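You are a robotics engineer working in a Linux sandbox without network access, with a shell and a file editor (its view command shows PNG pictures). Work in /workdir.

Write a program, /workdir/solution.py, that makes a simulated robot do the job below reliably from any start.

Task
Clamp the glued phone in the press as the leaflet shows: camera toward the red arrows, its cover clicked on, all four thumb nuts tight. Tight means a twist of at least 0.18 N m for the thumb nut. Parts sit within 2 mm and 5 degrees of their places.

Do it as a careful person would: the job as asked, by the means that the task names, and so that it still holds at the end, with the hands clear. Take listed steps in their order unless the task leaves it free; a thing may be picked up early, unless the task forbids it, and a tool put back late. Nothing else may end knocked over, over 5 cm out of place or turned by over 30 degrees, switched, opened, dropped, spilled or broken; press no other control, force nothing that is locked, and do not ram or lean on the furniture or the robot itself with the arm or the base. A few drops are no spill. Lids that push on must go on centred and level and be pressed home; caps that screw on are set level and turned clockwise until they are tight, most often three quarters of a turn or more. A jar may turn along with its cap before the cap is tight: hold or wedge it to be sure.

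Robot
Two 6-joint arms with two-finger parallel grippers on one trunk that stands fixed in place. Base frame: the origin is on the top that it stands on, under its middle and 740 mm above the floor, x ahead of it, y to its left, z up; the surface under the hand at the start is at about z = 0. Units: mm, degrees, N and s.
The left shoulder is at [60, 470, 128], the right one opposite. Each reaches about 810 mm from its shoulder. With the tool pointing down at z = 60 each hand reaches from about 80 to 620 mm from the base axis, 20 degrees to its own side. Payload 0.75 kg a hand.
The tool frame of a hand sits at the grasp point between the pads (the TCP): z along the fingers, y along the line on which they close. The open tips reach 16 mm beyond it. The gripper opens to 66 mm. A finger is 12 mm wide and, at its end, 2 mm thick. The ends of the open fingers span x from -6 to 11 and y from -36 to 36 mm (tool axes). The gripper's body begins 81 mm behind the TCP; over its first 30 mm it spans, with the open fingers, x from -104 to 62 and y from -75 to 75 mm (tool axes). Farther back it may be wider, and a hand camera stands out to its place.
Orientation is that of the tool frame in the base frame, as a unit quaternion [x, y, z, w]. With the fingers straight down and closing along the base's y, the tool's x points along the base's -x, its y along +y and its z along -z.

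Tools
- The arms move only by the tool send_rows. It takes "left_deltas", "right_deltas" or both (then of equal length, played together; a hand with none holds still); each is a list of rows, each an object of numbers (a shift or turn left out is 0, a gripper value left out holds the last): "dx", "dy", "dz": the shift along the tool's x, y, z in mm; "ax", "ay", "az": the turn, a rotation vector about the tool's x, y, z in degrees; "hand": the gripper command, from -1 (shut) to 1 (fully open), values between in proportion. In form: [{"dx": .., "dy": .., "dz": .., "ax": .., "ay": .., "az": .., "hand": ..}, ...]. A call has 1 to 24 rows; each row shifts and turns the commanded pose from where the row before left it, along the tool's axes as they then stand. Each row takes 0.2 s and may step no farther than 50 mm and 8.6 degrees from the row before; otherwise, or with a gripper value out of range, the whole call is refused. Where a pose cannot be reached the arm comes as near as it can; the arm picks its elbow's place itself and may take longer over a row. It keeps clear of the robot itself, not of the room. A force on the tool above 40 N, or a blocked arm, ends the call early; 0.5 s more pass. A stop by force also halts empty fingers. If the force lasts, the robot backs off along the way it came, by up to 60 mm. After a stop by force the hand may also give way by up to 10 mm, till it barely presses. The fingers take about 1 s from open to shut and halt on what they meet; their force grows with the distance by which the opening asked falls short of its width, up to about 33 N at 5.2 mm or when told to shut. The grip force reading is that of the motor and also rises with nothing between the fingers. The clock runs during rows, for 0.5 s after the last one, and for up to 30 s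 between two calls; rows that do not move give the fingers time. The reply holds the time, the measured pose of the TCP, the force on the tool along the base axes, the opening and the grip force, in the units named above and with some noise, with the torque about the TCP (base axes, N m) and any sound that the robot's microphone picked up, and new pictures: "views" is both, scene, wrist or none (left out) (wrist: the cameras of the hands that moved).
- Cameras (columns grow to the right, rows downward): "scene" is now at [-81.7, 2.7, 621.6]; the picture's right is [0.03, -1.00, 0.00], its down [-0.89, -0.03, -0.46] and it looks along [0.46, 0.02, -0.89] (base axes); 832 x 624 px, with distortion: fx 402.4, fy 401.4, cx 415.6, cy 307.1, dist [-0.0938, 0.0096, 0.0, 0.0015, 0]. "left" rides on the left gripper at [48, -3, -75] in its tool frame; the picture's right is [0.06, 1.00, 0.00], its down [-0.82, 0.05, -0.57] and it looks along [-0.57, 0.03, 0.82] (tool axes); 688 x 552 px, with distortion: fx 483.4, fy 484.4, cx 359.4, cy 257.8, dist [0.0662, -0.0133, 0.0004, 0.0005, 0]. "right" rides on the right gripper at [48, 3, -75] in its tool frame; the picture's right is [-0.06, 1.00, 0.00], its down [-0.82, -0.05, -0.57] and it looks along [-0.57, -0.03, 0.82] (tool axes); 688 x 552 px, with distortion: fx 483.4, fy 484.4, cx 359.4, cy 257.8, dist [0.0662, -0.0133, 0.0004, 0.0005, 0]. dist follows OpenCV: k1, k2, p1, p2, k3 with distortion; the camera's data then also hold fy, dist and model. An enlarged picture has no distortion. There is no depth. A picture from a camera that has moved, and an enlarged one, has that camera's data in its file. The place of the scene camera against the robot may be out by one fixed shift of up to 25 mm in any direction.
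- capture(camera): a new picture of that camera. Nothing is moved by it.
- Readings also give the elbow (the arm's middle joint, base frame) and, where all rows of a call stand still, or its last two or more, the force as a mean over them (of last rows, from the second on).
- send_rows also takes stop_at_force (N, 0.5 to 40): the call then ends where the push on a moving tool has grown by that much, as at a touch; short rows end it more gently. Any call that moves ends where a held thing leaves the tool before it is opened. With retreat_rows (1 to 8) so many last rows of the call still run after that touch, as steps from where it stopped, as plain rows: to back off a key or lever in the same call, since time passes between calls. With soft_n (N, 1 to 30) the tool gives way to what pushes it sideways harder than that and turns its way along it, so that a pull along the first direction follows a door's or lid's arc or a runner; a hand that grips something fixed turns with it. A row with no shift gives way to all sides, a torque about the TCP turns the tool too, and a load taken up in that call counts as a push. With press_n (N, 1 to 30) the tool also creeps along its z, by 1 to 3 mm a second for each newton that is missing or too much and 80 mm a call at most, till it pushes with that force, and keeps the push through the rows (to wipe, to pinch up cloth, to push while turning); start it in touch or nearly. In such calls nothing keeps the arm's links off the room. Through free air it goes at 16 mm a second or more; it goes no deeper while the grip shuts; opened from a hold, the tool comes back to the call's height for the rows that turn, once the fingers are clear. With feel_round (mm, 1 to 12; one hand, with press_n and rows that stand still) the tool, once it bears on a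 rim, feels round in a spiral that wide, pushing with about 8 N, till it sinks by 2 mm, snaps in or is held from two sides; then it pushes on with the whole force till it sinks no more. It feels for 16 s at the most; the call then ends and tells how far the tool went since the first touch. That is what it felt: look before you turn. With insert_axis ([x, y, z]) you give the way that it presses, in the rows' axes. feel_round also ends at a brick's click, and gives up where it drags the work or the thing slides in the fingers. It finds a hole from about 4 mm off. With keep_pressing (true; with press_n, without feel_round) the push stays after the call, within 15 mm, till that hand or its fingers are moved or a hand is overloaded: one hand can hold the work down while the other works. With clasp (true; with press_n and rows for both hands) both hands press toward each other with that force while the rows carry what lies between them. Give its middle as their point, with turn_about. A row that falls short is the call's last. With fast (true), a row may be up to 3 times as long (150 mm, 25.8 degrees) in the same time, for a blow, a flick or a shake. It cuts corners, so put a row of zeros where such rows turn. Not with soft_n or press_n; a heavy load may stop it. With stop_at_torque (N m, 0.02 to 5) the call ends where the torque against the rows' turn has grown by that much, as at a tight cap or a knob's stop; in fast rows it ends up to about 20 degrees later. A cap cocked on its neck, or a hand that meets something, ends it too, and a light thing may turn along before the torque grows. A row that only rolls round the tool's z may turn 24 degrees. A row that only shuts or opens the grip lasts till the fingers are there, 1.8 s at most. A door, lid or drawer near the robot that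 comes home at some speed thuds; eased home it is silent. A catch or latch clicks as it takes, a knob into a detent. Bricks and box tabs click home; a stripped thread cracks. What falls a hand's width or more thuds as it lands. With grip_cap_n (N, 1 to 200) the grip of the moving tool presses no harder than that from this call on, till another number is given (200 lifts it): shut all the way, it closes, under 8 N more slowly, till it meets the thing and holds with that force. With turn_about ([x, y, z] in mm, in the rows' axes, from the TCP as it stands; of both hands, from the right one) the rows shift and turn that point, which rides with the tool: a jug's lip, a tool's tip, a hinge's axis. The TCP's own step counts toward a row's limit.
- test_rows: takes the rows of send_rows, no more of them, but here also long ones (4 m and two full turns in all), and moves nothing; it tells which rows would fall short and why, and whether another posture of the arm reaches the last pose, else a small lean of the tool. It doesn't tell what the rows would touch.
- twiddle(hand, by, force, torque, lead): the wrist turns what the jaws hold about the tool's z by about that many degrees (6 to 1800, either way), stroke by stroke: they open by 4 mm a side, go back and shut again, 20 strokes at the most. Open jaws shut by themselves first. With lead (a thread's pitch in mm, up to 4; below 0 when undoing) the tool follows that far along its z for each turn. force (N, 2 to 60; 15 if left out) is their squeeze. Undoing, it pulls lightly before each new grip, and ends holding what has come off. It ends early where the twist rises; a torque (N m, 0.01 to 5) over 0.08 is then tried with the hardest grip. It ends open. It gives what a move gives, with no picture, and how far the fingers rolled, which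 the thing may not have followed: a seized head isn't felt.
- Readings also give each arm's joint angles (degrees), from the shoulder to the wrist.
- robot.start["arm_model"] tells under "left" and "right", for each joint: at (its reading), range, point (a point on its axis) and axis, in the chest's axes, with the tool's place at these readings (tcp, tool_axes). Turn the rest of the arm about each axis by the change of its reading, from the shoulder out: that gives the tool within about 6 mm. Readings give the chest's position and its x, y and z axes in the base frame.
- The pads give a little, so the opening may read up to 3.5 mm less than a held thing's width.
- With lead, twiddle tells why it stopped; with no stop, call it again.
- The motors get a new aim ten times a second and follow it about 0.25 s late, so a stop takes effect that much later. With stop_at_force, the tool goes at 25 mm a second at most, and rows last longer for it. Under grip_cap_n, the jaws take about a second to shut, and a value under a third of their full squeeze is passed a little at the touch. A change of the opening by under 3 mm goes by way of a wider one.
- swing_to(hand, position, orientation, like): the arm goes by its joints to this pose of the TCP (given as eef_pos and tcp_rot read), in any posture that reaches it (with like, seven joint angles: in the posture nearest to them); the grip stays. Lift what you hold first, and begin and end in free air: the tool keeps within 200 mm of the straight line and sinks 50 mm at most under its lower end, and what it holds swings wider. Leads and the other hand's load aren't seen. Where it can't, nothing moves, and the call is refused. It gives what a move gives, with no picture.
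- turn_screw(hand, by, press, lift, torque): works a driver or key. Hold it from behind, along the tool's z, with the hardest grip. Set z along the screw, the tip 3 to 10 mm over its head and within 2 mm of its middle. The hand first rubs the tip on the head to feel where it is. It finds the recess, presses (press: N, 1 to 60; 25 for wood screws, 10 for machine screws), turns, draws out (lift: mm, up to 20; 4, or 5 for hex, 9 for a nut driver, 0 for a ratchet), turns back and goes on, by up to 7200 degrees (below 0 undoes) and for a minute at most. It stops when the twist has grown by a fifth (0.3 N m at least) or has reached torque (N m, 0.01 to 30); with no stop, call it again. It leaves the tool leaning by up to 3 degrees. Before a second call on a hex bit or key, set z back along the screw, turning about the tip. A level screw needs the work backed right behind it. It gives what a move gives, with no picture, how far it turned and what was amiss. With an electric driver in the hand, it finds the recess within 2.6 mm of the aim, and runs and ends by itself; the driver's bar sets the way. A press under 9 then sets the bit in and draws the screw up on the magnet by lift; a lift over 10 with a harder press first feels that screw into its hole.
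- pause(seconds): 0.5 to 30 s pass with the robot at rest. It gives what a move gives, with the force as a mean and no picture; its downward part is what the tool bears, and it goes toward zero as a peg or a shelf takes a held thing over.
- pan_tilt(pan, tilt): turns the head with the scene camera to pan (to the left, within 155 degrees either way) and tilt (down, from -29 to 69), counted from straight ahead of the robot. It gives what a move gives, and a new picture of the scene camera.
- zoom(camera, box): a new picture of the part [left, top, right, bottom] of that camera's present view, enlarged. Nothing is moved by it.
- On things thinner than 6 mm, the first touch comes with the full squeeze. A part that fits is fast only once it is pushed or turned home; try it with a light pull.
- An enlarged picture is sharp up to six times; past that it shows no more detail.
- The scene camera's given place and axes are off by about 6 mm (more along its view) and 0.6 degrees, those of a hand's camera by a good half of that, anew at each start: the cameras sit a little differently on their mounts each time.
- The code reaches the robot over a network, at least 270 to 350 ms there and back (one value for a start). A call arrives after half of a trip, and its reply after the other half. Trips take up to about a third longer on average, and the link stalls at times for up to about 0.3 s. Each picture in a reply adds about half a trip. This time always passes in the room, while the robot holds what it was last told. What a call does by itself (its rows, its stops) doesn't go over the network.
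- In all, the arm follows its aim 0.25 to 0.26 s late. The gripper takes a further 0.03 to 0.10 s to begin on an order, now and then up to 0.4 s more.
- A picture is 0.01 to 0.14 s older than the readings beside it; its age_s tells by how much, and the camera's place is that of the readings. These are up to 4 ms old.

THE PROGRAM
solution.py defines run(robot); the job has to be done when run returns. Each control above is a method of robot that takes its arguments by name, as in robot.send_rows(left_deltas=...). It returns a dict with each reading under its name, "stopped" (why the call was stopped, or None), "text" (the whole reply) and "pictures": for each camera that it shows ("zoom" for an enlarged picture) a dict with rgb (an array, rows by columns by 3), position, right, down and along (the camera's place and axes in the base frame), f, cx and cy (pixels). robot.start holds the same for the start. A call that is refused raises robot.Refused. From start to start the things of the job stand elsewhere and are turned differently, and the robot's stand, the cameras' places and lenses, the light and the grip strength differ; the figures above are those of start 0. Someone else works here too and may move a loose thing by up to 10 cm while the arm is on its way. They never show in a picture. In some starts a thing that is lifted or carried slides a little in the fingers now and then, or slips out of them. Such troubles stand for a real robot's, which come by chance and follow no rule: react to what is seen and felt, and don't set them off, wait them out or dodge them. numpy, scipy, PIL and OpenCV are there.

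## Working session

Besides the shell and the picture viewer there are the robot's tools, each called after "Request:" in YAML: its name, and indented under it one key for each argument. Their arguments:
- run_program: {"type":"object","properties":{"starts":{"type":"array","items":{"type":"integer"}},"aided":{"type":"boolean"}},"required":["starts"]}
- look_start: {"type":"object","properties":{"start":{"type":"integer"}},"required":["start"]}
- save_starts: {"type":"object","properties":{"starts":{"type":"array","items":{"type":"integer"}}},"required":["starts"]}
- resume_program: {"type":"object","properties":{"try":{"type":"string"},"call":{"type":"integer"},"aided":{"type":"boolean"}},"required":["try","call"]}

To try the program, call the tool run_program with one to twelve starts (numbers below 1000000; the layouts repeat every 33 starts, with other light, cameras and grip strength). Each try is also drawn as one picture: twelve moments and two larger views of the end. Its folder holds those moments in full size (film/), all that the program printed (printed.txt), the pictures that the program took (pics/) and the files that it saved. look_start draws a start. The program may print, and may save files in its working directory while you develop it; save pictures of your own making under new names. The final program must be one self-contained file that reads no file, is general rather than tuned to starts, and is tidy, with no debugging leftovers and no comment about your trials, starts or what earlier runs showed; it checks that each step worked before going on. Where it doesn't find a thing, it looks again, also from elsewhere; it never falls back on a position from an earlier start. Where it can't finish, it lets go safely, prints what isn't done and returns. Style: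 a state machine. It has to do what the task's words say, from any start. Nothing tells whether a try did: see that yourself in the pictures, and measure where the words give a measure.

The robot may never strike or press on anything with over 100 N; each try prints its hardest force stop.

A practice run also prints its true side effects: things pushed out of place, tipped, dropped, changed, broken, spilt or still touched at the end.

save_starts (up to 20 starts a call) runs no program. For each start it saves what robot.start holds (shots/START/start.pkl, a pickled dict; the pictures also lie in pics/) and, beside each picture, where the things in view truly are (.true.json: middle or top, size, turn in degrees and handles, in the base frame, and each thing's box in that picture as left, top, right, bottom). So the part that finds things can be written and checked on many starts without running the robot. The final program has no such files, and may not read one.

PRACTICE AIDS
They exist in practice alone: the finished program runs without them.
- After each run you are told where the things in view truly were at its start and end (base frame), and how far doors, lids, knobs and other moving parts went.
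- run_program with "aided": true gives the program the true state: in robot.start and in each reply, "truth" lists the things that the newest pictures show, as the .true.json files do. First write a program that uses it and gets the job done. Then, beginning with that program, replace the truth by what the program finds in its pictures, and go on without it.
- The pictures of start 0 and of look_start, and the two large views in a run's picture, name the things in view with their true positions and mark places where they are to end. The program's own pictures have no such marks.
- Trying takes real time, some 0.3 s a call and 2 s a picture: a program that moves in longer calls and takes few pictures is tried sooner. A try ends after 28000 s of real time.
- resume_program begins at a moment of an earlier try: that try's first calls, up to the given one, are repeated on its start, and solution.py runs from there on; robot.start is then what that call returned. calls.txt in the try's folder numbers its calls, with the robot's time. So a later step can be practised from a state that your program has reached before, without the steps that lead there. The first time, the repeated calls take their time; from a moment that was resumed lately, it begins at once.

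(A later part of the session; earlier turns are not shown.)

```bash
cd /workdir; ls dev dev/src; wc -l dev/src/*
```

```text
dev:
a1.py
ba.py
ba2.py
build.py
cal.py
cases.py
core.py
e1.py
e2.py
e3.py
e4.py
e5.py
ed.py
fing.py
hooks.py
kin.py
lg.sh
lib0.py
lib1.py
nuts.py
plot.py
resume.txt
src
src_020
src_021
src_022
src_025
vis0.py
wrap.py
x1.py
x2.py
x3.py
x4.py
x5.py
x6.py
x7.py
xs.py

dev/src:
00_head.py
10_geometry.py
20_vision.py
30_models.py
40_arm.py
50_calib.py
55_bench.py
60_plan.py
70_job.py
   11 dev/src/00_head.py
   90 dev/src/10_geometry.py
  249 dev/src/20_vision.py
  138 dev/src/30_models.py
  346 dev/src/40_arm.py
   75 dev/src/50_calib.py
  353 dev/src/55_bench.py
  190 dev/src/60_plan.py
  448 dev/src/70_job.py
 1900 total
```

```bash
cd /workdir; cat dev/src/70_job.py
```

```text
# ---------------------------------------------------------------------------
# The job
# ---------------------------------------------------------------------------

HOVER = 15.0
PATIENCE = 45
AIMING_OFFSETS = [(0, 0), (0, 0), (0, 1.3), (0, -1.3), (1.3, 0), (-1.3, 0)]
SEARCH_POINTS = [(440, 300), (420, 60), (240, 200), (90, 150), (180, 0),
                 (90, -150), (240, -260), (370, -170), (440, -300), (420, -60)]
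FIRM_GRIP = 200
PACE, STOP = 13.2, 0.08
STROKE = -160.0, 130.0
PITCH = 1.0
# Twists as the wrist reads them, with up to 0.14 of its own friction: of a nut that has come down,
# of one that is tight enough, and the one aimed at.
SNUG, TIGHT, FIRM_TWIST = 0.15, 0.35, 0.42


def parking(arm):
    return shift(330, arm.sign * 310, 290) @ DOWN


class Job:
    """A state machine: each state is a method that does one step and returns the next state."""

    def __init__(self, robot):
        self.rig = Rig(robot)
        self.bench = None
        self.steps = leaflet_steps()
        self.cover_seat, self.pad_seat = self.steps[2][0], self.steps[3][0]
        self.clicked, self.tight = False, set()
        self.move = self.held = None
        self.setbacks = self.corrections = 0

    def run(self, state):
        """Go from state to state, and give up when too many of them have brought no progress."""
        least, stalled = np.inf, 0
        while state is not None:
            if len(self.left_to_do()) < least:
                least, stalled, self.setbacks = len(self.left_to_do()), 0, 0
            stalled += 1
            try:
                state = self.give_up() if stalled == PATIENCE else state()
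            except Setback as setback:
                print(f"Setback in {state.__name__}: {setback}.")
                self.setbacks += 1
                state = self.recover

    def left_to_do(self):
        seated = {} if self.bench is None else self.bench.seated
        left = [f"{seat.kind.name} not in place" for step in self.steps for seat in step if seat not in seated]
        return left + ["cover not clicked on"] * (not self.clicked) + ["nut not tight"] * (len(STUDS) - len(self.tight))

    def open_seats(self):
        """The empty seats of the first step that is not complete, from left to right."""
        for step in self.steps:
            seats = [seat for seat in step if seat not in self.bench.seated]
            if seats:
                return sorted(seats, key=lambda seat: -carry(self.bench.press, seat.pose[:3, 3])[1].round(-1))
        return []

    def choose(self, overview):
        """Plan the move of a part that this overview shows to the next open seat; tells whether there is one."""
        bench, seats = self.bench, self.open_seats()
        kind = seats[0].kind
        found = bench.candidates(kind, overview)
        found[:len(seats)] = sorted(found[:len(seats)], key=lambda pose: -pose[1, 3])
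        found.sort(key=lambda pose: sum(np.linalg.norm((pose - failed)[:2, 3]) < 15 for failed in bench.failures) // 2)
        for rough in found + [bench.press @ seats[0].pose] * (not kind.round):
            pose = bench.examine(kind, rough, overview)
            if pose is not None and not (kind is NUT and bench.on_stud(pose)):
                self.move = plan(bench, pose, seats[0])
                if self.move is not None:
                    return True
        return False

    # -- Moving about ---------------------------------------------------------

    def travel(self, arm, goal, **options):
        """Up, across and down to the goal, wide of the robot's post and of the arm's own shoulder."""
        if arm.adrift:
            arm.go(raised(arm.tool), pace=20)
            arm.take_bearings()
        ends = raised(arm.tool), raised(goal)
        line = np.linspace(ends[0][:2, 3], ends[1][:2, 3], 12)
        goals = [ends[0]] if ends[0][2, 3] > arm.tool[2, 3] + 5 else []
        for middle, too_near, wide in ((arm.shoulder[:2], 310, 335), (np.zeros(2), 170, 220)):
            distances = np.linalg.norm(line - middle, axis=1)
            nearest = distances.argmin()
            if distances[nearest] < too_near and 0 < nearest < 11:
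                point = middle + (line[nearest] - middle) * wide / distances[nearest]
                goals.append(shift(*point, TRAVEL_HEIGHT + 20) @ DOWN)
        goals += [ends[1]] if ends[1][2, 3] > goal[2, 3] + 5 else []
        arm.go(*goals, goal, **options)

    def park(self, but=None):
        for arm in self.rig.arms:
            if arm is not but and (arm.adrift or np.linalg.norm(difference(parking(arm), arm.tool)[:3]) > 30):
                self.travel(arm, parking(arm))

    # -- Working with a part --------------------------------------------------

    def grips(self):
        """Whether the fingers stand as far apart as the part is wide."""
        return -6 < self.move.arm.opening - self.move.kind.width < 1.5

    def take_hold(self):
        """Look at the part from close by, and close the fingers on it."""
        move = self.move
        arm, kind = move.arm, move.kind
        self.park(but=arm)
        self.travel(arm, move.source @ move.grasp @ shift(z=-LOOK_BACK), opening=open_width(kind))
        free = 5 if tilt(move.source) else 0.5
        blockers = [arm.fingers] + self.bench.blockers(move.source)
        height = 0.25 if kind is NUT and free < 1 else 2 if kind.round else 5
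        view = arm.look()
        pose, share = best_fit(view, kind.shape, move.source, [4, 4, height, free, free, 3], blockers, 8)
        if share < (0.55 if kind.round else 0.75) or kind is NUT and right_way_round(view, kind, pose, blockers) is not pose:
            raise Setback(f"the {kind.name} does not lie as it was seen")
        pick = pose @ move.grasp
        over = pick @ shift(z=-(kind.height - kind.grip + 5))
        arm.go(over, pace=20)
        arm.settle(over, TIP, 1.2, 3, 4, 4)
        if tilt(pick) > 20:
            arm.go(pick, pace=6, learn=False)
        for _ in range(3):
            miss = arm.miss(pick, TIP)
            if miss[2] < -0.9 or np.hypot(*miss[:2]) > 1.2:
                arm.edge(pick, TIP, learn=False)
        arm.set_opening(0, grip_cap_n=FIRM_GRIP)
        if not self.grips():
            raise Setback(f"the fingers did not close on the {kind.name}")
        self.held = inverse(arm.tool) @ pose
        self.held[1, 3] = 0

    def let_go(self):
        arm = self.move.arm
        self.held = None
        arm.set_opening(max(open_width(self.move.kind), arm.opening))
        arm.go(arm.tool @ shift(z=-20), pace=10, learn=False)

    def put_down(self):
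        """Put the held part on the move's target, and let go."""
        arm, target = self.move.arm, self.move.target
        self.travel(arm, self.holding_at(target, HOVER + 5)[0])
        self.look_in_hand(arm.look())
        arm.go(self.holding_at(target, 4)[0], pace=10)
        arm.go(self.holding_at(target, -1)[0], pace=4, learn=False)
        self.let_go()

    def free_hand(self):
        """Put back what is still held, unless the press holds it too, or back away with open fingers."""
        move = self.move
        if self.held is not None and self.grips() and not move.captive:
            if move.seat is not None:
                move.target, move.seat = way_back(self.bench, move), None
            self.put_down()
        elif move is not None and move.arm.tool[2, 3] < TRAVEL_HEIGHT + 60:
            self.let_go()
        self.held = None

    def look_in_hand(self, view):
        """Measure how the part lies in the fingers, also if it has slid; tells whether it was made out."""
        arm, kind = self.move.arm, self.move.kind
        pose, view.pose = view.pose, arm.mount
        fingers = [(fingers_shape(arm.opening), np.eye(4))]
        spread = [3, 0.7, 0.5, 0.2, 0.2, 0.2] if kind is NUT else [3, 0.7, 2, 1, 2, 1.5]
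        held, share = best_fit(view, kind.shape, self.held, spread, fingers)
        for pitch in (0, 12, -12) if share < 0.8 else ():
            slid, its_share = best_fit(view, kind.shape, self.held @ turn(y=pitch), [8, 0.7, 6, 1, 8, 2], fingers, 12)
            if its_share > share + 0.12:
                held, share = slid, its_share
        view.pose = pose
        if share < (0.5 if kind.round else 0.7) or not self.grips():
            return False
        self.held = held
        return True

    def sight_press(self, view, blockers):
        """The press's pose as a hand's camera sees it."""
        spread = [0.5, 0.5, 0.2, 0.05, 0.05, 0.1]
        press, share = fit(view, PRESS, self.bench.press, spread, blockers + self.bench.contents(), slack=2)
        if share < 0.5:
            raise Setback("the hand's camera does not make out the press")
        return press

    def sight_seat(self):
        """The held part's pose when seated, from a picture that shows both it and the press."""
        arm, kind = self.move.arm, self.move.kind
        view = arm.look()
        if not self.look_in_hand(view):
            raise Setback(f"the {kind.name} is not in the fingers as it should be")
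        press = self.sight_press(view, [arm.fingers, (kind.shape, arm.tool @ self.held)])
        target = press @ inverse(self.bench.press) @ self.move.target
        return shift(*target[:3, 3]) @ turn(z=heading(arm.tool @ self.held)) if kind.round else target

    def look_closely(self):
        """Bring the hand's camera over the move's seat; returns the pose of the part that sits there."""
        move = self.move
        arm, seat = move.arm, move.seat
        self.travel(arm, move.target @ move.grasp @ shift(z=-LOOK_BACK - seat.entry), opening=open_width(move.kind))
        overview = Overview(arm)
        press = self.sight_press(overview.view, [arm.fingers])
        if not self.bench.inspect(seat, overview, overview.view, press, [arm.fingers]):
            raise Setback(f"the {move.kind.name} does not sit in its place")
        return press @ self.bench.seated[seat]

    def holding_at(self, target, height):
        """The tool's pose that holds the part so high over the target, and the part's underside in the tool's frame."""
        return shift(z=height) @ target @ inverse(self.held), carry(self.held, [0, 0, -self.move.kind.top])

    def aim(self):
        """Bring the held part to just above its seat; returns its pose when seated."""
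        arm, kind, entry = self.move.arm, self.move.kind, self.move.seat.entry
        for _ in range(5):
            target = self.sight_seat()
            miss = difference(shift(z=entry + HOVER) @ target, arm.tool @ self.held)
            if np.hypot(*miss[:2]) < 3.2 and np.abs(miss[3:]).max() < 1.5:
                return target
            arm.go(self.holding_at(target, entry + HOVER)[0], pace=10)
        raise Setback(f"the {kind.name} does not come to rest over its place")

    def lower(self, target, height):
        """Lower the held part to this height over its seat, with a wiggle where it catches; tells if it got there."""
        arm = self.move.arm
        goal, bottom = self.holding_at(target, height - 1)
        for wiggle in (0, 0, 1.2, 2.2):
            arm.edge(goal, bottom, wiggle=wiggle, learn=False)
            if arm.miss(goal, bottom)[2] > -2:
                return True
        return False

    def sits(self):
        """Whether the hand's camera shows the held part down in its seat."""
        arm, kind, seat = self.move.arm, self.move.kind, self.move.seat
        target = self.sight_seat()
        errors = carry(arm.tool @ self.held, kind.corners) - carry(target, kind.corners)
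        proud = errors[:, 2].mean() if kind.round else errors[:, 2].max()
        return np.hypot(*errors.mean(0)[:2]) < seat.play and proud < seat.rest + seat.proud

    def straddle(self, nut):
        """Wind the open hand back and centre it on the nut, the tips below the nut but clear of the bar."""
        arm, axis = self.move.arm, TIP * UP
        arm.roll_to(STROKE[0], open_width(NUT))
        tips = np.r_[nut[:2], (nut[2] + self.move.target[2, 3]) / 2 - NUT.top - 3]
        goal = shift(*tips) @ turn(z=heading(arm.tool @ DOWN)) @ DOWN @ shift(*-axis)
        for _ in range(3):
            if not -8 < arm.miss(goal, axis)[2] < 2.5:
                arm.go(shift(z=5) @ goal, pace=15)
            arm.settle(goal, axis, 1.2, 10, 2.5, 5)
            if np.abs(arm.miss(goal, axis)[:3]).max() < 2.5:
                return
        raise Setback("the hand does not come to rest at the nut")

    def draw_up(self):
        """Turn the nut on by small steps, as long as the grip holds; returns the greatest twist that lasted."""
        arm = self.move.arm
        arm.set_opening(0, grip_cap_n=FIRM_GRIP)
        start, twists = arm.tool, [0, 0]
        while len(twists) < 20 and twists[-1] < FIRM_TWIST and twists[-1] > max(twists) - 0.12:
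            twist = arm.roll_to(arm.rolled + 2.5)
            if np.hypot(*arm.miss(start, TIP * UP)[:2]) > 1.5 or not self.grips():
                break
            twists.append(twist)
        return max(np.convolve(twists, np.ones(3) / 3).max(), twists[-1] * (twists[-1] >= FIRM_TWIST))

    def screw_down(self, nut):
        """Run the nut at this place down, stroke by stroke, and draw it up with a fresh grip."""
        arm, twist = self.move.arm, SNUG * (nut[2] < self.move.target[2, 3] + 2.5)
        for _ in range(16):
            self.straddle(nut)
            if twist >= SNUG:
                twist = self.draw_up()
                if twist >= TIGHT:
                    return
            else:
                twist = arm.roll_to(STROKE[1], 0, PACE, grip_cap_n=FIRM_GRIP, stop_at_torque=STOP)
                twist = max(twist, SNUG * (arm.rolled < STROKE[1] - 3))
            nut = np.r_[nut[:2], max(self.move.target[2, 3], nut[2] - PITCH * (arm.rolled - STROKE[0]) / 360)]
        raise Setback("the nut does not come tight")

    # -- States ---------------------------------------------------------------

    def calibrate(self):
        """Find the press, and make both arms and the scene camera agree on where it is."""
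        rig = self.rig
        self.park()
        rig.aim_head((0, 12, -12)[self.setbacks % 3], 62)
        rough = fit(rig.scene, PRESS, find_press(rig.scene), [10, 10, 10, 1, 1, 5], search=8, slack=6)[0]
        view = rig.look(carry(rough, box(-90, 90, -75, 75, 0, STUD_HEIGHT)))
        seen, share = fit(view, PRESS, rough, [10, 10, 10, 1, 1, 2], slack=3)
        if share < 0.6:
            raise Setback("the press is not to be seen")
        rig.white = rig.white * colour_cast(view, seen)
        calibration = Calibration(rig, shift(*seen[:2, 3], PLATE_TOP) @ turn(z=heading(seen)))
        for arm in rig.arms:
            calibration.calibrate(arm)
            self.park()
        rig.scene.pose = calibration.press @ inverse(seen) @ rig.scene.pose
        self.bench = Bench(rig, calibration.press)
        return self.survey

    def survey(self):
        """Look over the bench with the scene camera, and decide what comes next."""
        bench = self.bench
        self.park()
        view = bench.look_at_press(self.open_seats())
        if self.move is not None and self.setbacks:
            for seat in self.open_seats():
                bench.inspect(seat, bench.overview, view, bench.press)
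        self.move = None
        if self.cover_seat in bench.seated and not self.clicked:
            return self.click
        if self.pad_seat in bench.seated and self.corrections < 4 and bench.strayed(self.pad_seat, view):
            return self.straighten
        if not self.open_seats():
            return self.tighten if len(self.tight) < len(STUDS) else self.finish
        bench.survey()
        return self.fetch if self.setbacks % 3 < 2 and self.choose(bench.overview) else self.search

    def search(self):
        """Look for the next part with the hands' cameras: where it seems to lie, at the press, then all over."""
        bench, kind = self.bench, self.open_seats()[0].kind
        points = [pose[:3, 3] for pose in bench.candidates(kind, bench.overview)[:2] + [bench.press]]
        for point in points + [np.array([x, y, 0.0]) for x, y in SEARCH_POINTS]:
            for arm, pose in islice(self.rig.viewpoints(point), 1):
                self.park(but=arm)
                self.travel(arm, pose, opening=FULL_OPENING)
                if self.choose(Overview(arm)):
                    return self.fetch
        raise Setback(f"no {kind.name} that can be taken is to be seen")

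    def fetch(self):
        """Take the part and lift it."""
        bench, move = self.bench, self.move
        self.take_hold()
        if move.kind is COVER:
            self.rig.sounds.clear()
        underside = carry(move.source, move.kind.corners * [1, 1, 0] - [0, 0, move.kind.top])
        if move.kind.riser and (underside[:, 2] - bench.ground[cells_of(underside)]).min() > move.kind.riser / 2:
            bench.risers.append(underside)
        move.arm.go(shift(z=15) @ move.arm.tool, pace=10)
        return self.set_down if move.seat is None else self.insert

    def set_down(self):
        """Put the part on a free spot, from where it is taken anew."""
        self.put_down()
        return self.survey

    def insert(self):
        """Lower the part into its seat; where it catches, lift it and try a little to one side."""
        move = self.move
        arm, kind, seat = move.arm, move.kind, move.seat
        self.travel(arm, self.holding_at(move.target, seat.entry + HOVER)[0])
        for offset in AIMING_OFFSETS:
            target = shift(*offset) @ self.aim()
            arm.settle(*self.holding_at(target, seat.entry + 6), 0.7, 5 if kind.round else 0.35, 3, 5)
            if kind in (COVER, ORANGE_PAD):
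                return self.lay_on
            move.captive = kind is NUT
            heights = sorted({max(seat.entry - 6, seat.rest), seat.rest}, reverse=True)
            if (all(self.lower(target, height) for height in heights) and kind.round) or self.sits():
                self.let_go()
                return self.check
            move.captive = False
            arm.go(shift(z=10) @ arm.tool, self.holding_at(target, seat.entry + HOVER)[0], pace=10, learn=False)
        raise Setback(f"the {kind.name} does not go into its place")

    def lay_on(self):
        """Lay the part on the phone, where no guide centres it; the cover drops in from just over the phone's rim."""
        target = self.sight_seat()
        height = 1.2 - carry(inverse(self.held), TIP)[2] if self.move.kind is COVER else 0.3
        self.move.arm.settle(*self.holding_at(target, height), 0.4, 0.25 if self.move.kind is COVER else 0.6, 2, 12)
        self.let_go()
        return self.check

    def check(self):
        """See that the part that was let go sits in its seat: with the scene camera, or else from close by."""
        bench = self.bench
        self.park()
        view = bench.look_at_press(self.open_seats())
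        if not bench.inspect(self.move.seat, bench.overview, view, bench.press):
            self.look_closely()
        bench.undisturbed = None
        return self.survey

    def click(self):
        """Press on the cover with shut fingers, in its middle and then toward its ends, till it snaps home."""
        arm = self.rig.nearest_arm(self.bench.press[:3, 3])
        for along, depth in ((0, 8), (40, 14), (-40, 14), (0, 25)):
            touch = self.bench.press @ shift(along, 0, 14) @ DOWN @ shift(*-TIP)
            self.travel(arm, shift(z=10) @ touch, opening=2)
            arm.edge(shift(z=-depth) @ touch, TIP, learn=False)
            arm.go(shift(z=20) @ touch, pace=10, learn=False)
            if any("snap" in sound or "click" in sound for sound in self.rig.sounds):
                self.clicked = True
                return self.survey
        del self.bench.seated[self.cover_seat]
        raise Setback("the cover does not click")

    def straighten(self):
        """Slide the orange pad, which nothing holds sideways, back to its place."""
        self.corrections += 1
        move = self.move = move_in_place(self.bench, self.pad_seat)
        self.take_hold()
        target = move.arm.tool @ self.held @ inverse(self.bench.seated[move.seat]) @ move.seat.pose
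        move.arm.settle(*self.holding_at(target, 0), 0.4, 0.6, 3, 4)
        self.let_go()
        return self.survey

    def tighten(self):
        """Tighten the next of the nuts, which are taken crosswise, and see that it has come down on its ring."""
        seat = next(seat for seat in self.steps[-1] if seat not in self.tight)
        self.move = move_in_place(self.bench, seat)
        self.screw_down(self.look_closely()[:3, 3])
        self.let_go()
        if self.look_closely()[2, 3] > self.move.target[2, 3] + 3:
            raise Setback("the nut is stuck above its ring")
        self.tight.add(seat)
        return self.survey

    def recover(self):
        """Note the grasp that failed, get the hand free, and begin afresh with what is to be seen."""
        if self.move is not None:
            self.bench.failures.append((self.move.source if self.held is None else self.move.target) @ self.move.grasp)
        self.free_hand()
        return self.calibrate if self.bench is None else self.survey

    def give_up(self):
        """Let go safely and take the hands away."""
        for step in (self.free_hand, self.free_hand, self.park):
            try:
                step()
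            except Setback as setback:
                print(f"Setback while giving up: {setback}.")
        return self.finish

    def finish(self):
        """Say how the job stands."""
        left = self.left_to_do()
        if self.bench is not None and self.pad_seat in self.bench.seated and self.bench.offset(self.pad_seat) > 2:
            left.append("orange pad out of place")
        print(f"Not done: {', '.join(left)}." if left else "Done: the phone is clamped and all four nuts are tight.")


def run(robot):
    job = Job(robot)
    job.run(job.calibrate)
```

```bash
cd /workdir; cat dev/src/00_head.py dev/src/10_geometry.py dev/src/20_vision.py dev/src/30_models.py
```

```text
"""Clamp the glued phone in the press, step by step as the leaflet shows.

Units are mm, degrees, N and s; poses are 4 x 4 matrices in the base frame.
"""
from dataclasses import dataclass
from itertools import islice, product

import cv2
import numpy as np
from scipy.spatial import ConvexHull
from scipy.spatial.transform import Rotation
# ---------------------------------------------------------------------------
# Geometry
# ---------------------------------------------------------------------------

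DOWN = np.diag([-1.0, 1.0, -1.0, 1.0])


def shift(x=0.0, y=0.0, z=0.0):
    pose = np.eye(4)
    pose[:3, 3] = x, y, z
    return pose


def turn(x=0.0, y=0.0, z=0.0):
    """The pose that turns by this rotation vector."""
    pose = np.eye(4)
    pose[:3, :3] = cv2.Rodrigues(np.radians([x, y, z], dtype=float))[0]
    return pose


def framed(axes, origin):
    """The pose with these (nearly orthonormal) axes and this origin."""
    u, _, vt = np.linalg.svd(np.array(axes, float).T)
    pose = shift(*origin)
    pose[:3, :3] = u @ vt
    return pose


def inverse(pose):
    back = np.eye(4)
    back[:3, :3] = pose[:3, :3].T
    back[:3, 3] = -pose[:3, :3].T @ pose[:3, 3]
    return back


def carry(pose, points):
    return np.asarray(points, float) @ pose[:3, :3].T + pose[:3, 3]


def rotation_vector(matrix):
    return Rotation.from_matrix(matrix[:3, :3]).as_rotvec(degrees=True)


def difference(goal, pose):
    """The shift and the turn, along the base axes, that lead from pose to goal."""
    return np.r_[goal[:3, 3] - pose[:3, 3], rotation_vector(goal[:3, :3] @ pose[:3, :3].T)]


def nudged(pose, step):
    """The pose after a shift and a turn about its own origin, along the base axes."""
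    moved = turn(*step[3:]) @ pose
    moved[:3, 3] = pose[:3, 3] + step[:3]
    return moved


def turning(axis, lever):
    """The shift and the turn that one degree about the axis gives at the end of this lever."""
    return np.r_[np.cross(axis, lever) * np.pi / 180, axis]


def heading(pose):
    return np.degrees(np.arctan2(pose[1, 0], pose[0, 0]))


def tilt(pose):
    """How far the pose's z axis is from the vertical, either way up."""
    return np.degrees(np.arccos(min(1.0, abs(pose[2, 2]))))


def wrapped(angle, period=360.0):
    return (angle + period / 2) % period - period / 2


def box(x0, x1, y0, y1, z0, z1):
    return np.array([[x, y, z] for x in (x0, x1) for y in (y0, y1) for z in {z0, z1}], float)


def circle(radius, z, x=0.0, y=0.0, count=32):
    angles = np.arange(count) * 2 * np.pi / count
    return np.c_[x + radius * np.cos(angles), y + radius * np.sin(angles), np.full(count, float(z))]


def oblong(length, width, radius, z):
    """A level rectangle with rounded corners."""
    arcs = []
    for quarter, (sx, sy) in enumerate(((1, 1), (-1, 1), (-1, -1), (1, -1))):
        angles = np.radians(90 * quarter + np.linspace(0, 90, 6))
        arcs.append(np.c_[sx * (length / 2 - radius) + radius * np.cos(angles),
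                          sy * (width / 2 - radius) + radius * np.sin(angles), np.full(6, float(z))])
    return np.vstack(arcs)
# ---------------------------------------------------------------------------
# Vision: fitting the outlines of known shapes to the edges in a picture
# ---------------------------------------------------------------------------

BRIGHT = np.array([1, 1, 1]) / 3
DARK = -BRIGHT
RED = np.array([1, -0.5, -0.5])


class View:
    """A picture, freed of the camera's colour cast `white`, with its lens and with the camera's pose."""

    def __init__(self, picture, pose, white=1.0):
        self.rgb = (np.asarray(picture["rgb"]) / white).astype(np.float32)
        self.height, self.width = self.rgb.shape[:2]
        self.pose, self.blurs = pose, {}
        self.focal = np.array([picture["f"], picture.get("fy", picture["f"])], float)
        self.centre = np.array([picture["cx"], picture["cy"]], float)
        self.lens = np.array(picture.get("dist", [0] * 5), float)

    @staticmethod
    def given_pose(picture):
        return framed([picture["right"], picture["down"], picture["along"]], picture["position"])

    @property
    def eye(self):
        return self.pose[:3, 3]

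    def local(self, points):
        return (np.asarray(points, float) - self.eye) @ self.pose[:3, :3]

    def pixels(self, points):
        local = self.local(points)
        depth = np.maximum(local[..., 2], 1)
        x, y = local[..., 0] / depth, local[..., 1] / depth
        k1, k2, p1, p2, k3 = self.lens
        r2 = np.minimum(x * x + y * y, 2.5)
        gain = 1 + r2 * (k1 + r2 * (k2 + r2 * k3))
        bent = np.stack([x * gain + 2 * p1 * x * y + p2 * (r2 + 2 * x * x),
                         y * gain + p1 * (r2 + 2 * y * y) + 2 * p2 * x * y], -1)
        return bent * self.focal + self.centre

    def pixels_per_mm(self, point):
        return self.focal[0] / max(self.local(point)[2], 1)

    def inside(self, pixels, border=0):
        return ((pixels >= border) & (pixels <= np.array([self.width, self.height]) - 1 - border)).all(-1)

    def sample(self, pixels, image=None):
        pixels = np.asarray(pixels, np.float32)
        return cv2.remap(self.rgb if image is None else image, pixels[..., 0], pixels[..., 1],
                         cv2.INTER_LINEAR, borderMode=cv2.BORDER_REPLICATE)

    def colours_at(self, points):
        return self.sample(self.pixels(points)[None])[0]

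    def blurred(self, sigma):
        if sigma not in self.blurs:
            self.blurs[sigma] = cv2.GaussianBlur(self.rgb, (0, 0), sigma)
        return self.blurs[sigma]

    def box_round(self, points):
        """The box in the picture, 4 to 3 and at most a sixfold enlargement, that holds these points."""
        pixels = self.pixels(points)
        low, high = pixels.min(0), pixels.max(0)
        full = np.array([self.width, self.height], float)
        half = full * np.clip(((high - low) / full).max(), 1 / 6, 0.9) / 2
        middle = np.clip((low + high) / 2, half, full - half)
        return [int(round(v)) for v in (*(middle - half), *(middle + half))]


class Body:
    """A convex solid, or a flat patch that is seen from the side `facing`.

    `tint` weighs the colours so that the inside of its outline is the brighter side (None: any contrast).
    The outline lower than `above` is left out, and the true one may be off by `roughness`.
    """

    def __init__(self, points, tint=None, facing=None, above=-np.inf, roughness=0.2):
        self.points = np.asarray(points, float)
        self.tint, self.facing, self.above, self.roughness = tint, facing, above, roughness
        self.planes = None if facing is not None else np.unique(ConvexHull(self.points).equations.round(5), axis=0)
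        self.middle = (self.points.min(0) + self.points.max(0)) / 2
        self.radius = np.linalg.norm(self.points - self.middle, axis=1).max()

    def moved(self, pose):
        facing = None if self.facing is None else pose[:3, :3] @ self.facing
        return Body(carry(pose, self.points), self.tint, facing, self.above, self.roughness)

    def hides(self, eye, rays, lengths, margin):
        """Which of these rays from the eye pass through the body, grown by the margin, before their ends."""
        result = np.zeros(len(rays), bool)
        if self.planes is None:
            return result
        toward = self.middle - eye
        near = toward @ toward - (rays @ toward) ** 2 < (self.radius + 2 * margin) ** 2
        if near.any():
            slope = rays[near] @ self.planes[:, :3].T + 1e-9
            crossing = (margin - self.planes[:, :3] @ eye - self.planes[:, 3]) / slope
            enters = np.where(slope < 0, crossing, 0).max(1)
            leaves = np.where(slope > 0, crossing, np.inf).min(1)
            result[near] = (enters < leaves) & (enters < lengths[near] - 4 * margin - 0.5)
        return result

    def outline(self, view, pose, spacing):
        """Points along the silhouette, and a step onward from each, in the body's own frame."""
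        local = view.local(carry(pose, self.points))
        flat = local[:, :2] / np.maximum(local[:, 2:], 1) * view.focal
        first = cv2.convexHull(flat.astype(np.float32), returnPoints=False)[:, 0]
        second = np.roll(first, -1)
        lengths = np.linalg.norm(flat[second] - flat[first], axis=1)
        ends = np.cumsum(lengths)
        count = int(np.clip(ends[-1] / spacing, 10, 160))
        along = (np.arange(count) + 0.5) * ends[-1] / count
        side = np.searchsorted(ends, along)
        left = ends[side] - along
        edges = (self.points[second] - self.points[first])[side]
        points = self.points[second][side] - edges * (left / lengths[side])[:, None]
        corner = (lengths[side] > 12) & (np.minimum(left, lengths[side] - left) < 2)
        keep = ~corner & (points[:, 2] >= self.above)
        return points[keep], edges[keep] * 0.01


class Outline:
    """The visible silhouette points of a shape (a list of bodies) at some pose."""

    def __init__(self, view, shape, pose, blockers=(), spacing=5):
        eye = carry(inverse(pose), view.eye)
        margin = 2.5 / view.pixels_per_mm(pose[:3, 3])
        parts = [(np.zeros((0, 3)), np.zeros((0, 3)), np.zeros((0, 4)))]
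        for body in shape:
            if body.facing is not None and (eye - body.points[0]) @ body.facing <= 0:
                continue
            points, steps = body.outline(view, pose, spacing)
            places, others = carry(pose, points), [other for other in shape if other is not body]
            seen = view.inside(view.pixels(places), 4) & ~hidden(view, places, [(others, pose)], margin)
            tint = np.zeros(3) if body.tint is None else body.tint
            parts.append((points[seen], steps[seen], np.tile([*tint, body.roughness], (seen.sum(), 1))))
        points, steps, traits = (np.vstack(column) for column in zip(*parts))
        seen = ~hidden(view, carry(pose, points), blockers, margin + 0.7)
        self.points, self.tints, self.roughness = points[seen], traits[seen, :3], traits[seen, 3]
        self.pixels = view.pixels(carry(pose, self.points))
        along = view.pixels(carry(pose, self.points + steps[seen])) - self.pixels
        along /= np.linalg.norm(along, axis=1, keepdims=True) + 1e-12
        self.along, self.normals = along, np.c_[along[:, 1], -along[:, 0]]

    def contrast(self, step):
        """Edge strength from the colour step (inside less outside) at each point."""
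        tinted = np.einsum("n...c,nc->n...", step, self.tints)
        plain = np.sqrt((step * step).mean(-1))
        return np.where(self.tints.any(1).reshape((-1,) + (1,) * (plain.ndim - 1)), tinted, plain)

    def best_shift(self, view, radius):
        """The shift in the picture, within the radius, that lays the outline on the most contrast."""
        stride = max(1.5, radius / 14)
        grid = np.arange(-radius, radius + 0.01, stride)
        shifts = np.stack(np.meshgrid(grid, grid), -1).reshape(-1, 2)
        image = view.blurred(round(0.8 * stride, 1))
        places, across = self.pixels[:, None] + shifts, self.normals[:, None] * stride
        step = view.sample(places - across, image) - view.sample(places + across, image)
        score = np.clip(self.contrast(step), -25, 25).sum(0)
        return shifts[np.argmax(score * (1 - 0.15 * (shifts ** 2).sum(1) / radius ** 2))]

    def nearest_edges(self, view, reach):
        """How far out along its normal each point's edge lies, and how strong that is."""
        offsets = np.arange(-reach - 2, reach + 2.01, 0.5)
        places = self.pixels[:, None] + self.normals[:, None] * offsets[:, None]
        profile = sum(view.sample(places + self.along[:, None] * side) for side in (-1.3, 0, 1.3)) / 3
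        strength = self.contrast(profile[:, :-4] - profile[:, 4:])
        profile = 255 * (profile / 255) ** 1.5
        slope = cv2.GaussianBlur(self.contrast(profile[:, :-4] - profile[:, 4:]), (5, 1), 1.0)
        offsets = offsets[3:-3]
        peaks = (slope[:, 1:-1] >= slope[:, :-2]) & (slope[:, 1:-1] > slope[:, 2:])
        strength = np.where(peaks, strength[:, 1:-1], 0)
        best = np.argmax(np.sqrt(np.maximum(strength, 0)) * np.exp(-0.4 * (offsets / reach) ** 2), 1)
        rows = np.arange(len(best))
        before, peak, after = slope[rows, best], slope[rows, best + 1], slope[rows, best + 2]
        fraction = np.clip((before - after) / np.minimum(before - 2 * peak + after, -1e-6), -1, 1)
        return offsets[best] + 0.25 * fraction, strength[rows, best]


def hidden(view, points, blockers, margin):
    """Which points are hidden by the blockers, a list of (shape, pose)."""
    result = np.zeros(len(points), bool)
    for shape, pose in blockers:
        back = inverse(pose)
        eye = carry(back, view.eye)
        rays = carry(back, points) - eye
        lengths = np.linalg.norm(rays, axis=1)
        rays /= lengths[:, None]
        for body in shape:
            result |= body.hides(eye, rays, lengths, margin)
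    return result


def fit(view, shape, guess, spread, blockers=(), search=0.0, slack=1.5):
    """The shape's pose that fits the picture, and the share of its outline that lies on edges.

    `spread` says how far the guess may be out (three shifts, three turns, base axes), `search`
    how many mm to look around for the shape, `slack` how many mm its outline may then still be off.
    """
    spread = np.asarray(spread, float) + 1e-3
    scale = view.pixels_per_mm(guess[:3, 3])
    pose = guess

    def rates(points):
        places = carry(pose, points)
        base = view.pixels(places)
        by_shift = np.stack([view.pixels(places + 0.1 * axis) - base for axis in np.eye(3)], -1) / 0.1
        by_turn = np.cross((places - pose[:3, 3])[:, None], by_shift) * np.pi / 180
        return np.concatenate([by_shift, by_turn], -1)

    if search:
        outline = Outline(view, shape, pose, blockers, 8)
        if len(outline.points) < 8:
            return guess, 0.0
        rate = rates(outline.points).mean(0) * spread
        move = rate.T @ np.linalg.solve(rate @ rate.T, outline.best_shift(view, search * scale))
        pose = nudged(pose, move * spread)
    reach = max(slack * scale, 3.0)
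    for reach in [*np.geomspace(reach, 3, 2 + int(np.log(reach / 3) / 0.5)), 3]:
        outline = Outline(view, shape, pose, blockers)
        if len(outline.points) < 8:
            return guess, 0.0
        play = np.maximum(1.2, outline.roughness * scale)
        offsets, strength = outline.nearest_edges(view, max(reach, 1.5 * play.max()))
        edges = outline.pixels + outline.normals * offsets[:, None]
        trust = np.clip((strength - 5) / 10, 0, 1) / ((play / 3) ** 2 * max(1, len(edges) / 40))
        rate = np.einsum("nk,nkj->nj", outline.normals, rates(outline.points))
        for softness in (0.6, 0.3, 0.2, 0.2):
            misses = ((edges - view.pixels(carry(pose, outline.points))) * outline.normals).sum(1)
            weights = trust / (1 + (misses / np.maximum(softness * reach, 0.6 * play)) ** 2)
            matrix = rate.T @ (rate * weights[:, None]) + np.diag(spread ** -2)
            pull = rate.T @ (weights * misses) + difference(guess, pose) / spread ** 2
            pose = nudged(pose, np.linalg.solve(matrix, pull))
    return pose, float(np.mean((np.abs(misses) < play) & (strength > 8)))


def best_fit(view, shape, guess, spread, blockers=(), search=5.0):
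    """The best of several fits, each of which starts more freely than the one before."""
    best = guess, 0.0
    for wide, slack, turns in ((0, 1, 0), (search, 1, 0), (0, 1.5, 1), (search, 2.5, 1)):
        pose = fit(view, shape, guess, np.multiply(spread, [1, 1, 1] + [turns] * 3), blockers, wide, slack)[0]
        pose, share = fit(view, shape, pose, spread, blockers, slack=0.6)
        if share > best[1] + 0.04:
            best = pose, share
        if best[1] > 0.9:
            break
    return best
# ---------------------------------------------------------------------------
# The things of the job, and the hand
# ---------------------------------------------------------------------------

UP = np.array([0.0, 0.0, 1.0])
MAT_TOP = 6.0
PLATE_TOP = 16.0
STUDS = [(-35.0, 48.0), (35.0, -48.0), (35.0, 48.0), (-35.0, -48.0)]
STUD_HEIGHT = 51.0
GUIDE_HEIGHT = 11.0


def press_shape():
    """The press, from the middle of its plate's top; its red arrows point along x."""
    def block(x0, x1, y0, y1):
        top = GUIDE_HEIGHT
        return np.vstack([box(x0, x1, y0, y1, 0, top - 2), box(x0 + 2, x1 - 2, y0 + 2, y1 - 2, top, top)])

    shape = [Body(box(-79, 79, -65.1, 65.1, -10, 0), BRIGHT, above=-0.01)]
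    for side in (1, -1):
        shape.append(Body([[77, 50 * side, 0], [60, 59 * side, 0], [60, 41 * side, 0]], RED, UP))
        shape.append(Body(block(62.5, 68.5, -16, 16) * [side, 1, 1], RED if side > 0 else DARK))
        shape += [Body(block(45, 55, 30, 36) * [end, side, 1], DARK) for end in (1, -1)]
    for x, y in STUDS:
        shape.append(Body(np.vstack([circle(3, 0, x, y, 16), circle(3, STUD_HEIGHT - 1.5, x, y, 16),
                                     circle(1.9, STUD_HEIGHT, x, y, 16)])))
    return shape


PRESS = press_shape()

# The mat, from the middle of its top, and the pegs that stand on it.
MAT = [Body(oblong(292, 599.2, 12, 0), np.array([0.5, -1.5, 1.0]), UP)]
PEGS = [circle(2.5, height, x, -108 - 52 * place) for x, height in ((-109, 9), (-57, 5)) for place in range(4)]
LEAFLET_LEAN = 27.0


class Kind:
    """A kind of part. Its frame lies in its middle, with x along its length or z along its hole.

    `colour` gives its hue, how far that may be out, and its least and greatest saturation.
    `marks` are outlines on its top; `token` is a spot whose brightness tells its two ends apart.
    It may lie on a `riser` of that height. The fingertips hold it `grip` above its underside,
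    and so far `off_centre` that the hand's camera sees its marks. A round one may stand on a narrower `hub`.
    """

    def __init__(self, name, size, colour, corner=None, marks=(), token=None, roughness=0.2, riser=0, grip=1.5,
                 off_centre=0, hub=None):
        self.name, self.colour, self.token, self.riser = name, colour, token, riser
        self.grip, self.off_centre = grip, off_centre
        self.round, self.pale = corner is None, colour[1] == 180
        self.length, self.width, self.height = size
        self.top, self.drop = self.height / 2, max(0, 1 - grip)
        face = circle(self.width / 2, self.top) if self.round else oblong(self.length, self.width, corner, self.top)
        back = face - UP * (self.height - (0 if hub is None else hub[1]))
        self.corners = np.vstack([face, back])
        self.shape = [Body(self.corners, roughness=roughness), Body(face, facing=UP, roughness=roughness)]
        self.details = [Body(points + [0, 0, self.top], tint, UP) for points, tint in marks]
        if hub is not None:
            foot = circle(hub[0] / 2, -self.top)
            self.corners = np.vstack([self.corners, foot])
            self.shape.append(Body(back, facing=-UP, roughness=roughness))
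            self.details.append(Body(np.vstack([foot, foot + UP * hub[1]])))
            self.details += [Body(points - [0, 0, self.top], tint, -UP) for points, tint in marks]
        self.shape += self.details


PALE = (0, 180, 0, 0.27)
GREEN_PAD = Kind("green pad", (124, 59, 6), (139, 9, 0.55, 1), 7.2, riser=8)
PHONE = Kind("phone", (124, 59, 8), (0, 180, 0, 0.45), 7.8, token=((43, -8.5, 3), 1), riser=8,
             marks=[(oblong(116.9, 51.9, 4.5, -1.1), DARK), (box(34, 52, -21, 4, -1, -1), BRIGHT)])
COVER = Kind("cover", (120, 55, 1), PALE, 6.2, [(circle(4.6, 0, 53, 16), DARK)], token=((53, 16, 0.5), -1), riser=8,
             grip=-3.5)
ORANGE_PAD = Kind("orange pad", (98, 54, 10), (21, 8, 0.65, 1), 5.1)
BAR = Kind("bar", (119.8, 22, 9.8), (214, 14, 0.38, 1), 0.5, [(circle(3.7, 0, x), None) for x in (48, -48)],
           grip=5.5, off_centre=20)
SLEEVE = Kind("sleeve", (14, 14, 24.8), PALE, marks=[(circle(3.5, 0), None)], grip=12)
RING = Kind("ring", (18.9, 18.9, 7.9), (1, 12, 0.4, 1), marks=[(circle(3.5, 0), None)])
HUB = 16, 4
NUT = Kind("nut", (25.1, 25.1, 14), (45, 17, 0.3, 0.92), marks=[(circle(3.4, 0), None)], roughness=0.6, grip=2, hub=HUB)


class Seat:
    """Where a part belongs, in the press's frame.

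    The part is still free of the press `entry` above its seat, and is let go `rest` above it.
    It counts as in if it is then within `play` sideways and no corner is more than `proud` too high.
    """

    def __init__(self, kind, x, y, floor, clear, yaw=0, rest=0, play=2.0, proud=1.8):
        self.kind, self.pose = kind, shift(x, y, floor + kind.top) @ turn(z=yaw)
        self.entry, self.rest, self.play, self.proud = clear - floor, rest, play, proud


def leaflet_steps():
    """The seats in the leaflet's order, step by step."""
    return [[Seat(GREEN_PAD, 0, 0, 0, GUIDE_HEIGHT)],
            [Seat(PHONE, 0, 0, 6, GUIDE_HEIGHT)],
            [Seat(COVER, 0, 0, 14, 14)],
            [Seat(ORANGE_PAD, 0, 0, 14, 14, play=1.2)],
            [Seat(SLEEVE, x, y, 0, STUD_HEIGHT) for x, y in STUDS],
            [Seat(BAR, x, 0, 25, STUD_HEIGHT, yaw=90, rest=3, play=3, proud=3) for x in (35, -35)],
            [Seat(RING, x, y, 35, STUD_HEIGHT) for x, y in STUDS],
            [Seat(NUT, x, y, 43, STUD_HEIGHT, rest=6, play=1.5, proud=5) for x, y in STUDS]]


# Sections through a finger in the tool's frame: z, x from and to, y from and to (counted from its pad).
FINGER = [(16, -1.75, 8.24, -0.14, 1.45), (-10, -10.9, 13.5, 1.0, 12.8), (-60, -30, 26, 2.0, 34)]
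TIP = np.array([3.0, 0.0, 16.0])


def fingers_shape(opening):
    shape = []
    for side in (1, -1):
        rings = [box(x0, x1, y0 + opening / 2, y1 + opening / 2, z, z) * [1, side, 1] for z, x0, x1, y0, y1 in FINGER]
        shape += [Body(np.vstack(pair), DARK) for pair in zip(rings, rings[1:])]
    return shape


def finger_points(opening):
    """Points on the skin of both fingers."""
    sections = np.array(FINGER)[::-1]
    points = []
    for z in (16, 12, 7, 0, -10, -22, -35, -48):
        x0, x1, y0, y1 = (np.interp(z, sections[:, 0], column) for column in sections[:, 1:].T)
        points += [(x, side * (y + opening / 2), z) for x, y, side in product(np.linspace(x0, x1, 4), (y0, y1), (1, -1))]
    return np.array(points)


def hand_points():
    """Points on the skin of the gripper's rail, of its two camera housings and of the wrist."""
    blocks = [(-36, 32, -75, 75, -115, -81), (-104, -36, -24, 24, -125, -81), (32, 62, -15, 15, -100, -68),
              (-36, 36, -36, 36, -235, -115)]
    return np.array([(x, y, z) for x0, x1, y0, y1, z0, z1 in blocks for x in np.linspace(x0, x1, 5)
                     for y in np.linspace(y0, y1, 5) for z in np.linspace(z0, z1, 3)])


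HAND = hand_points()
```

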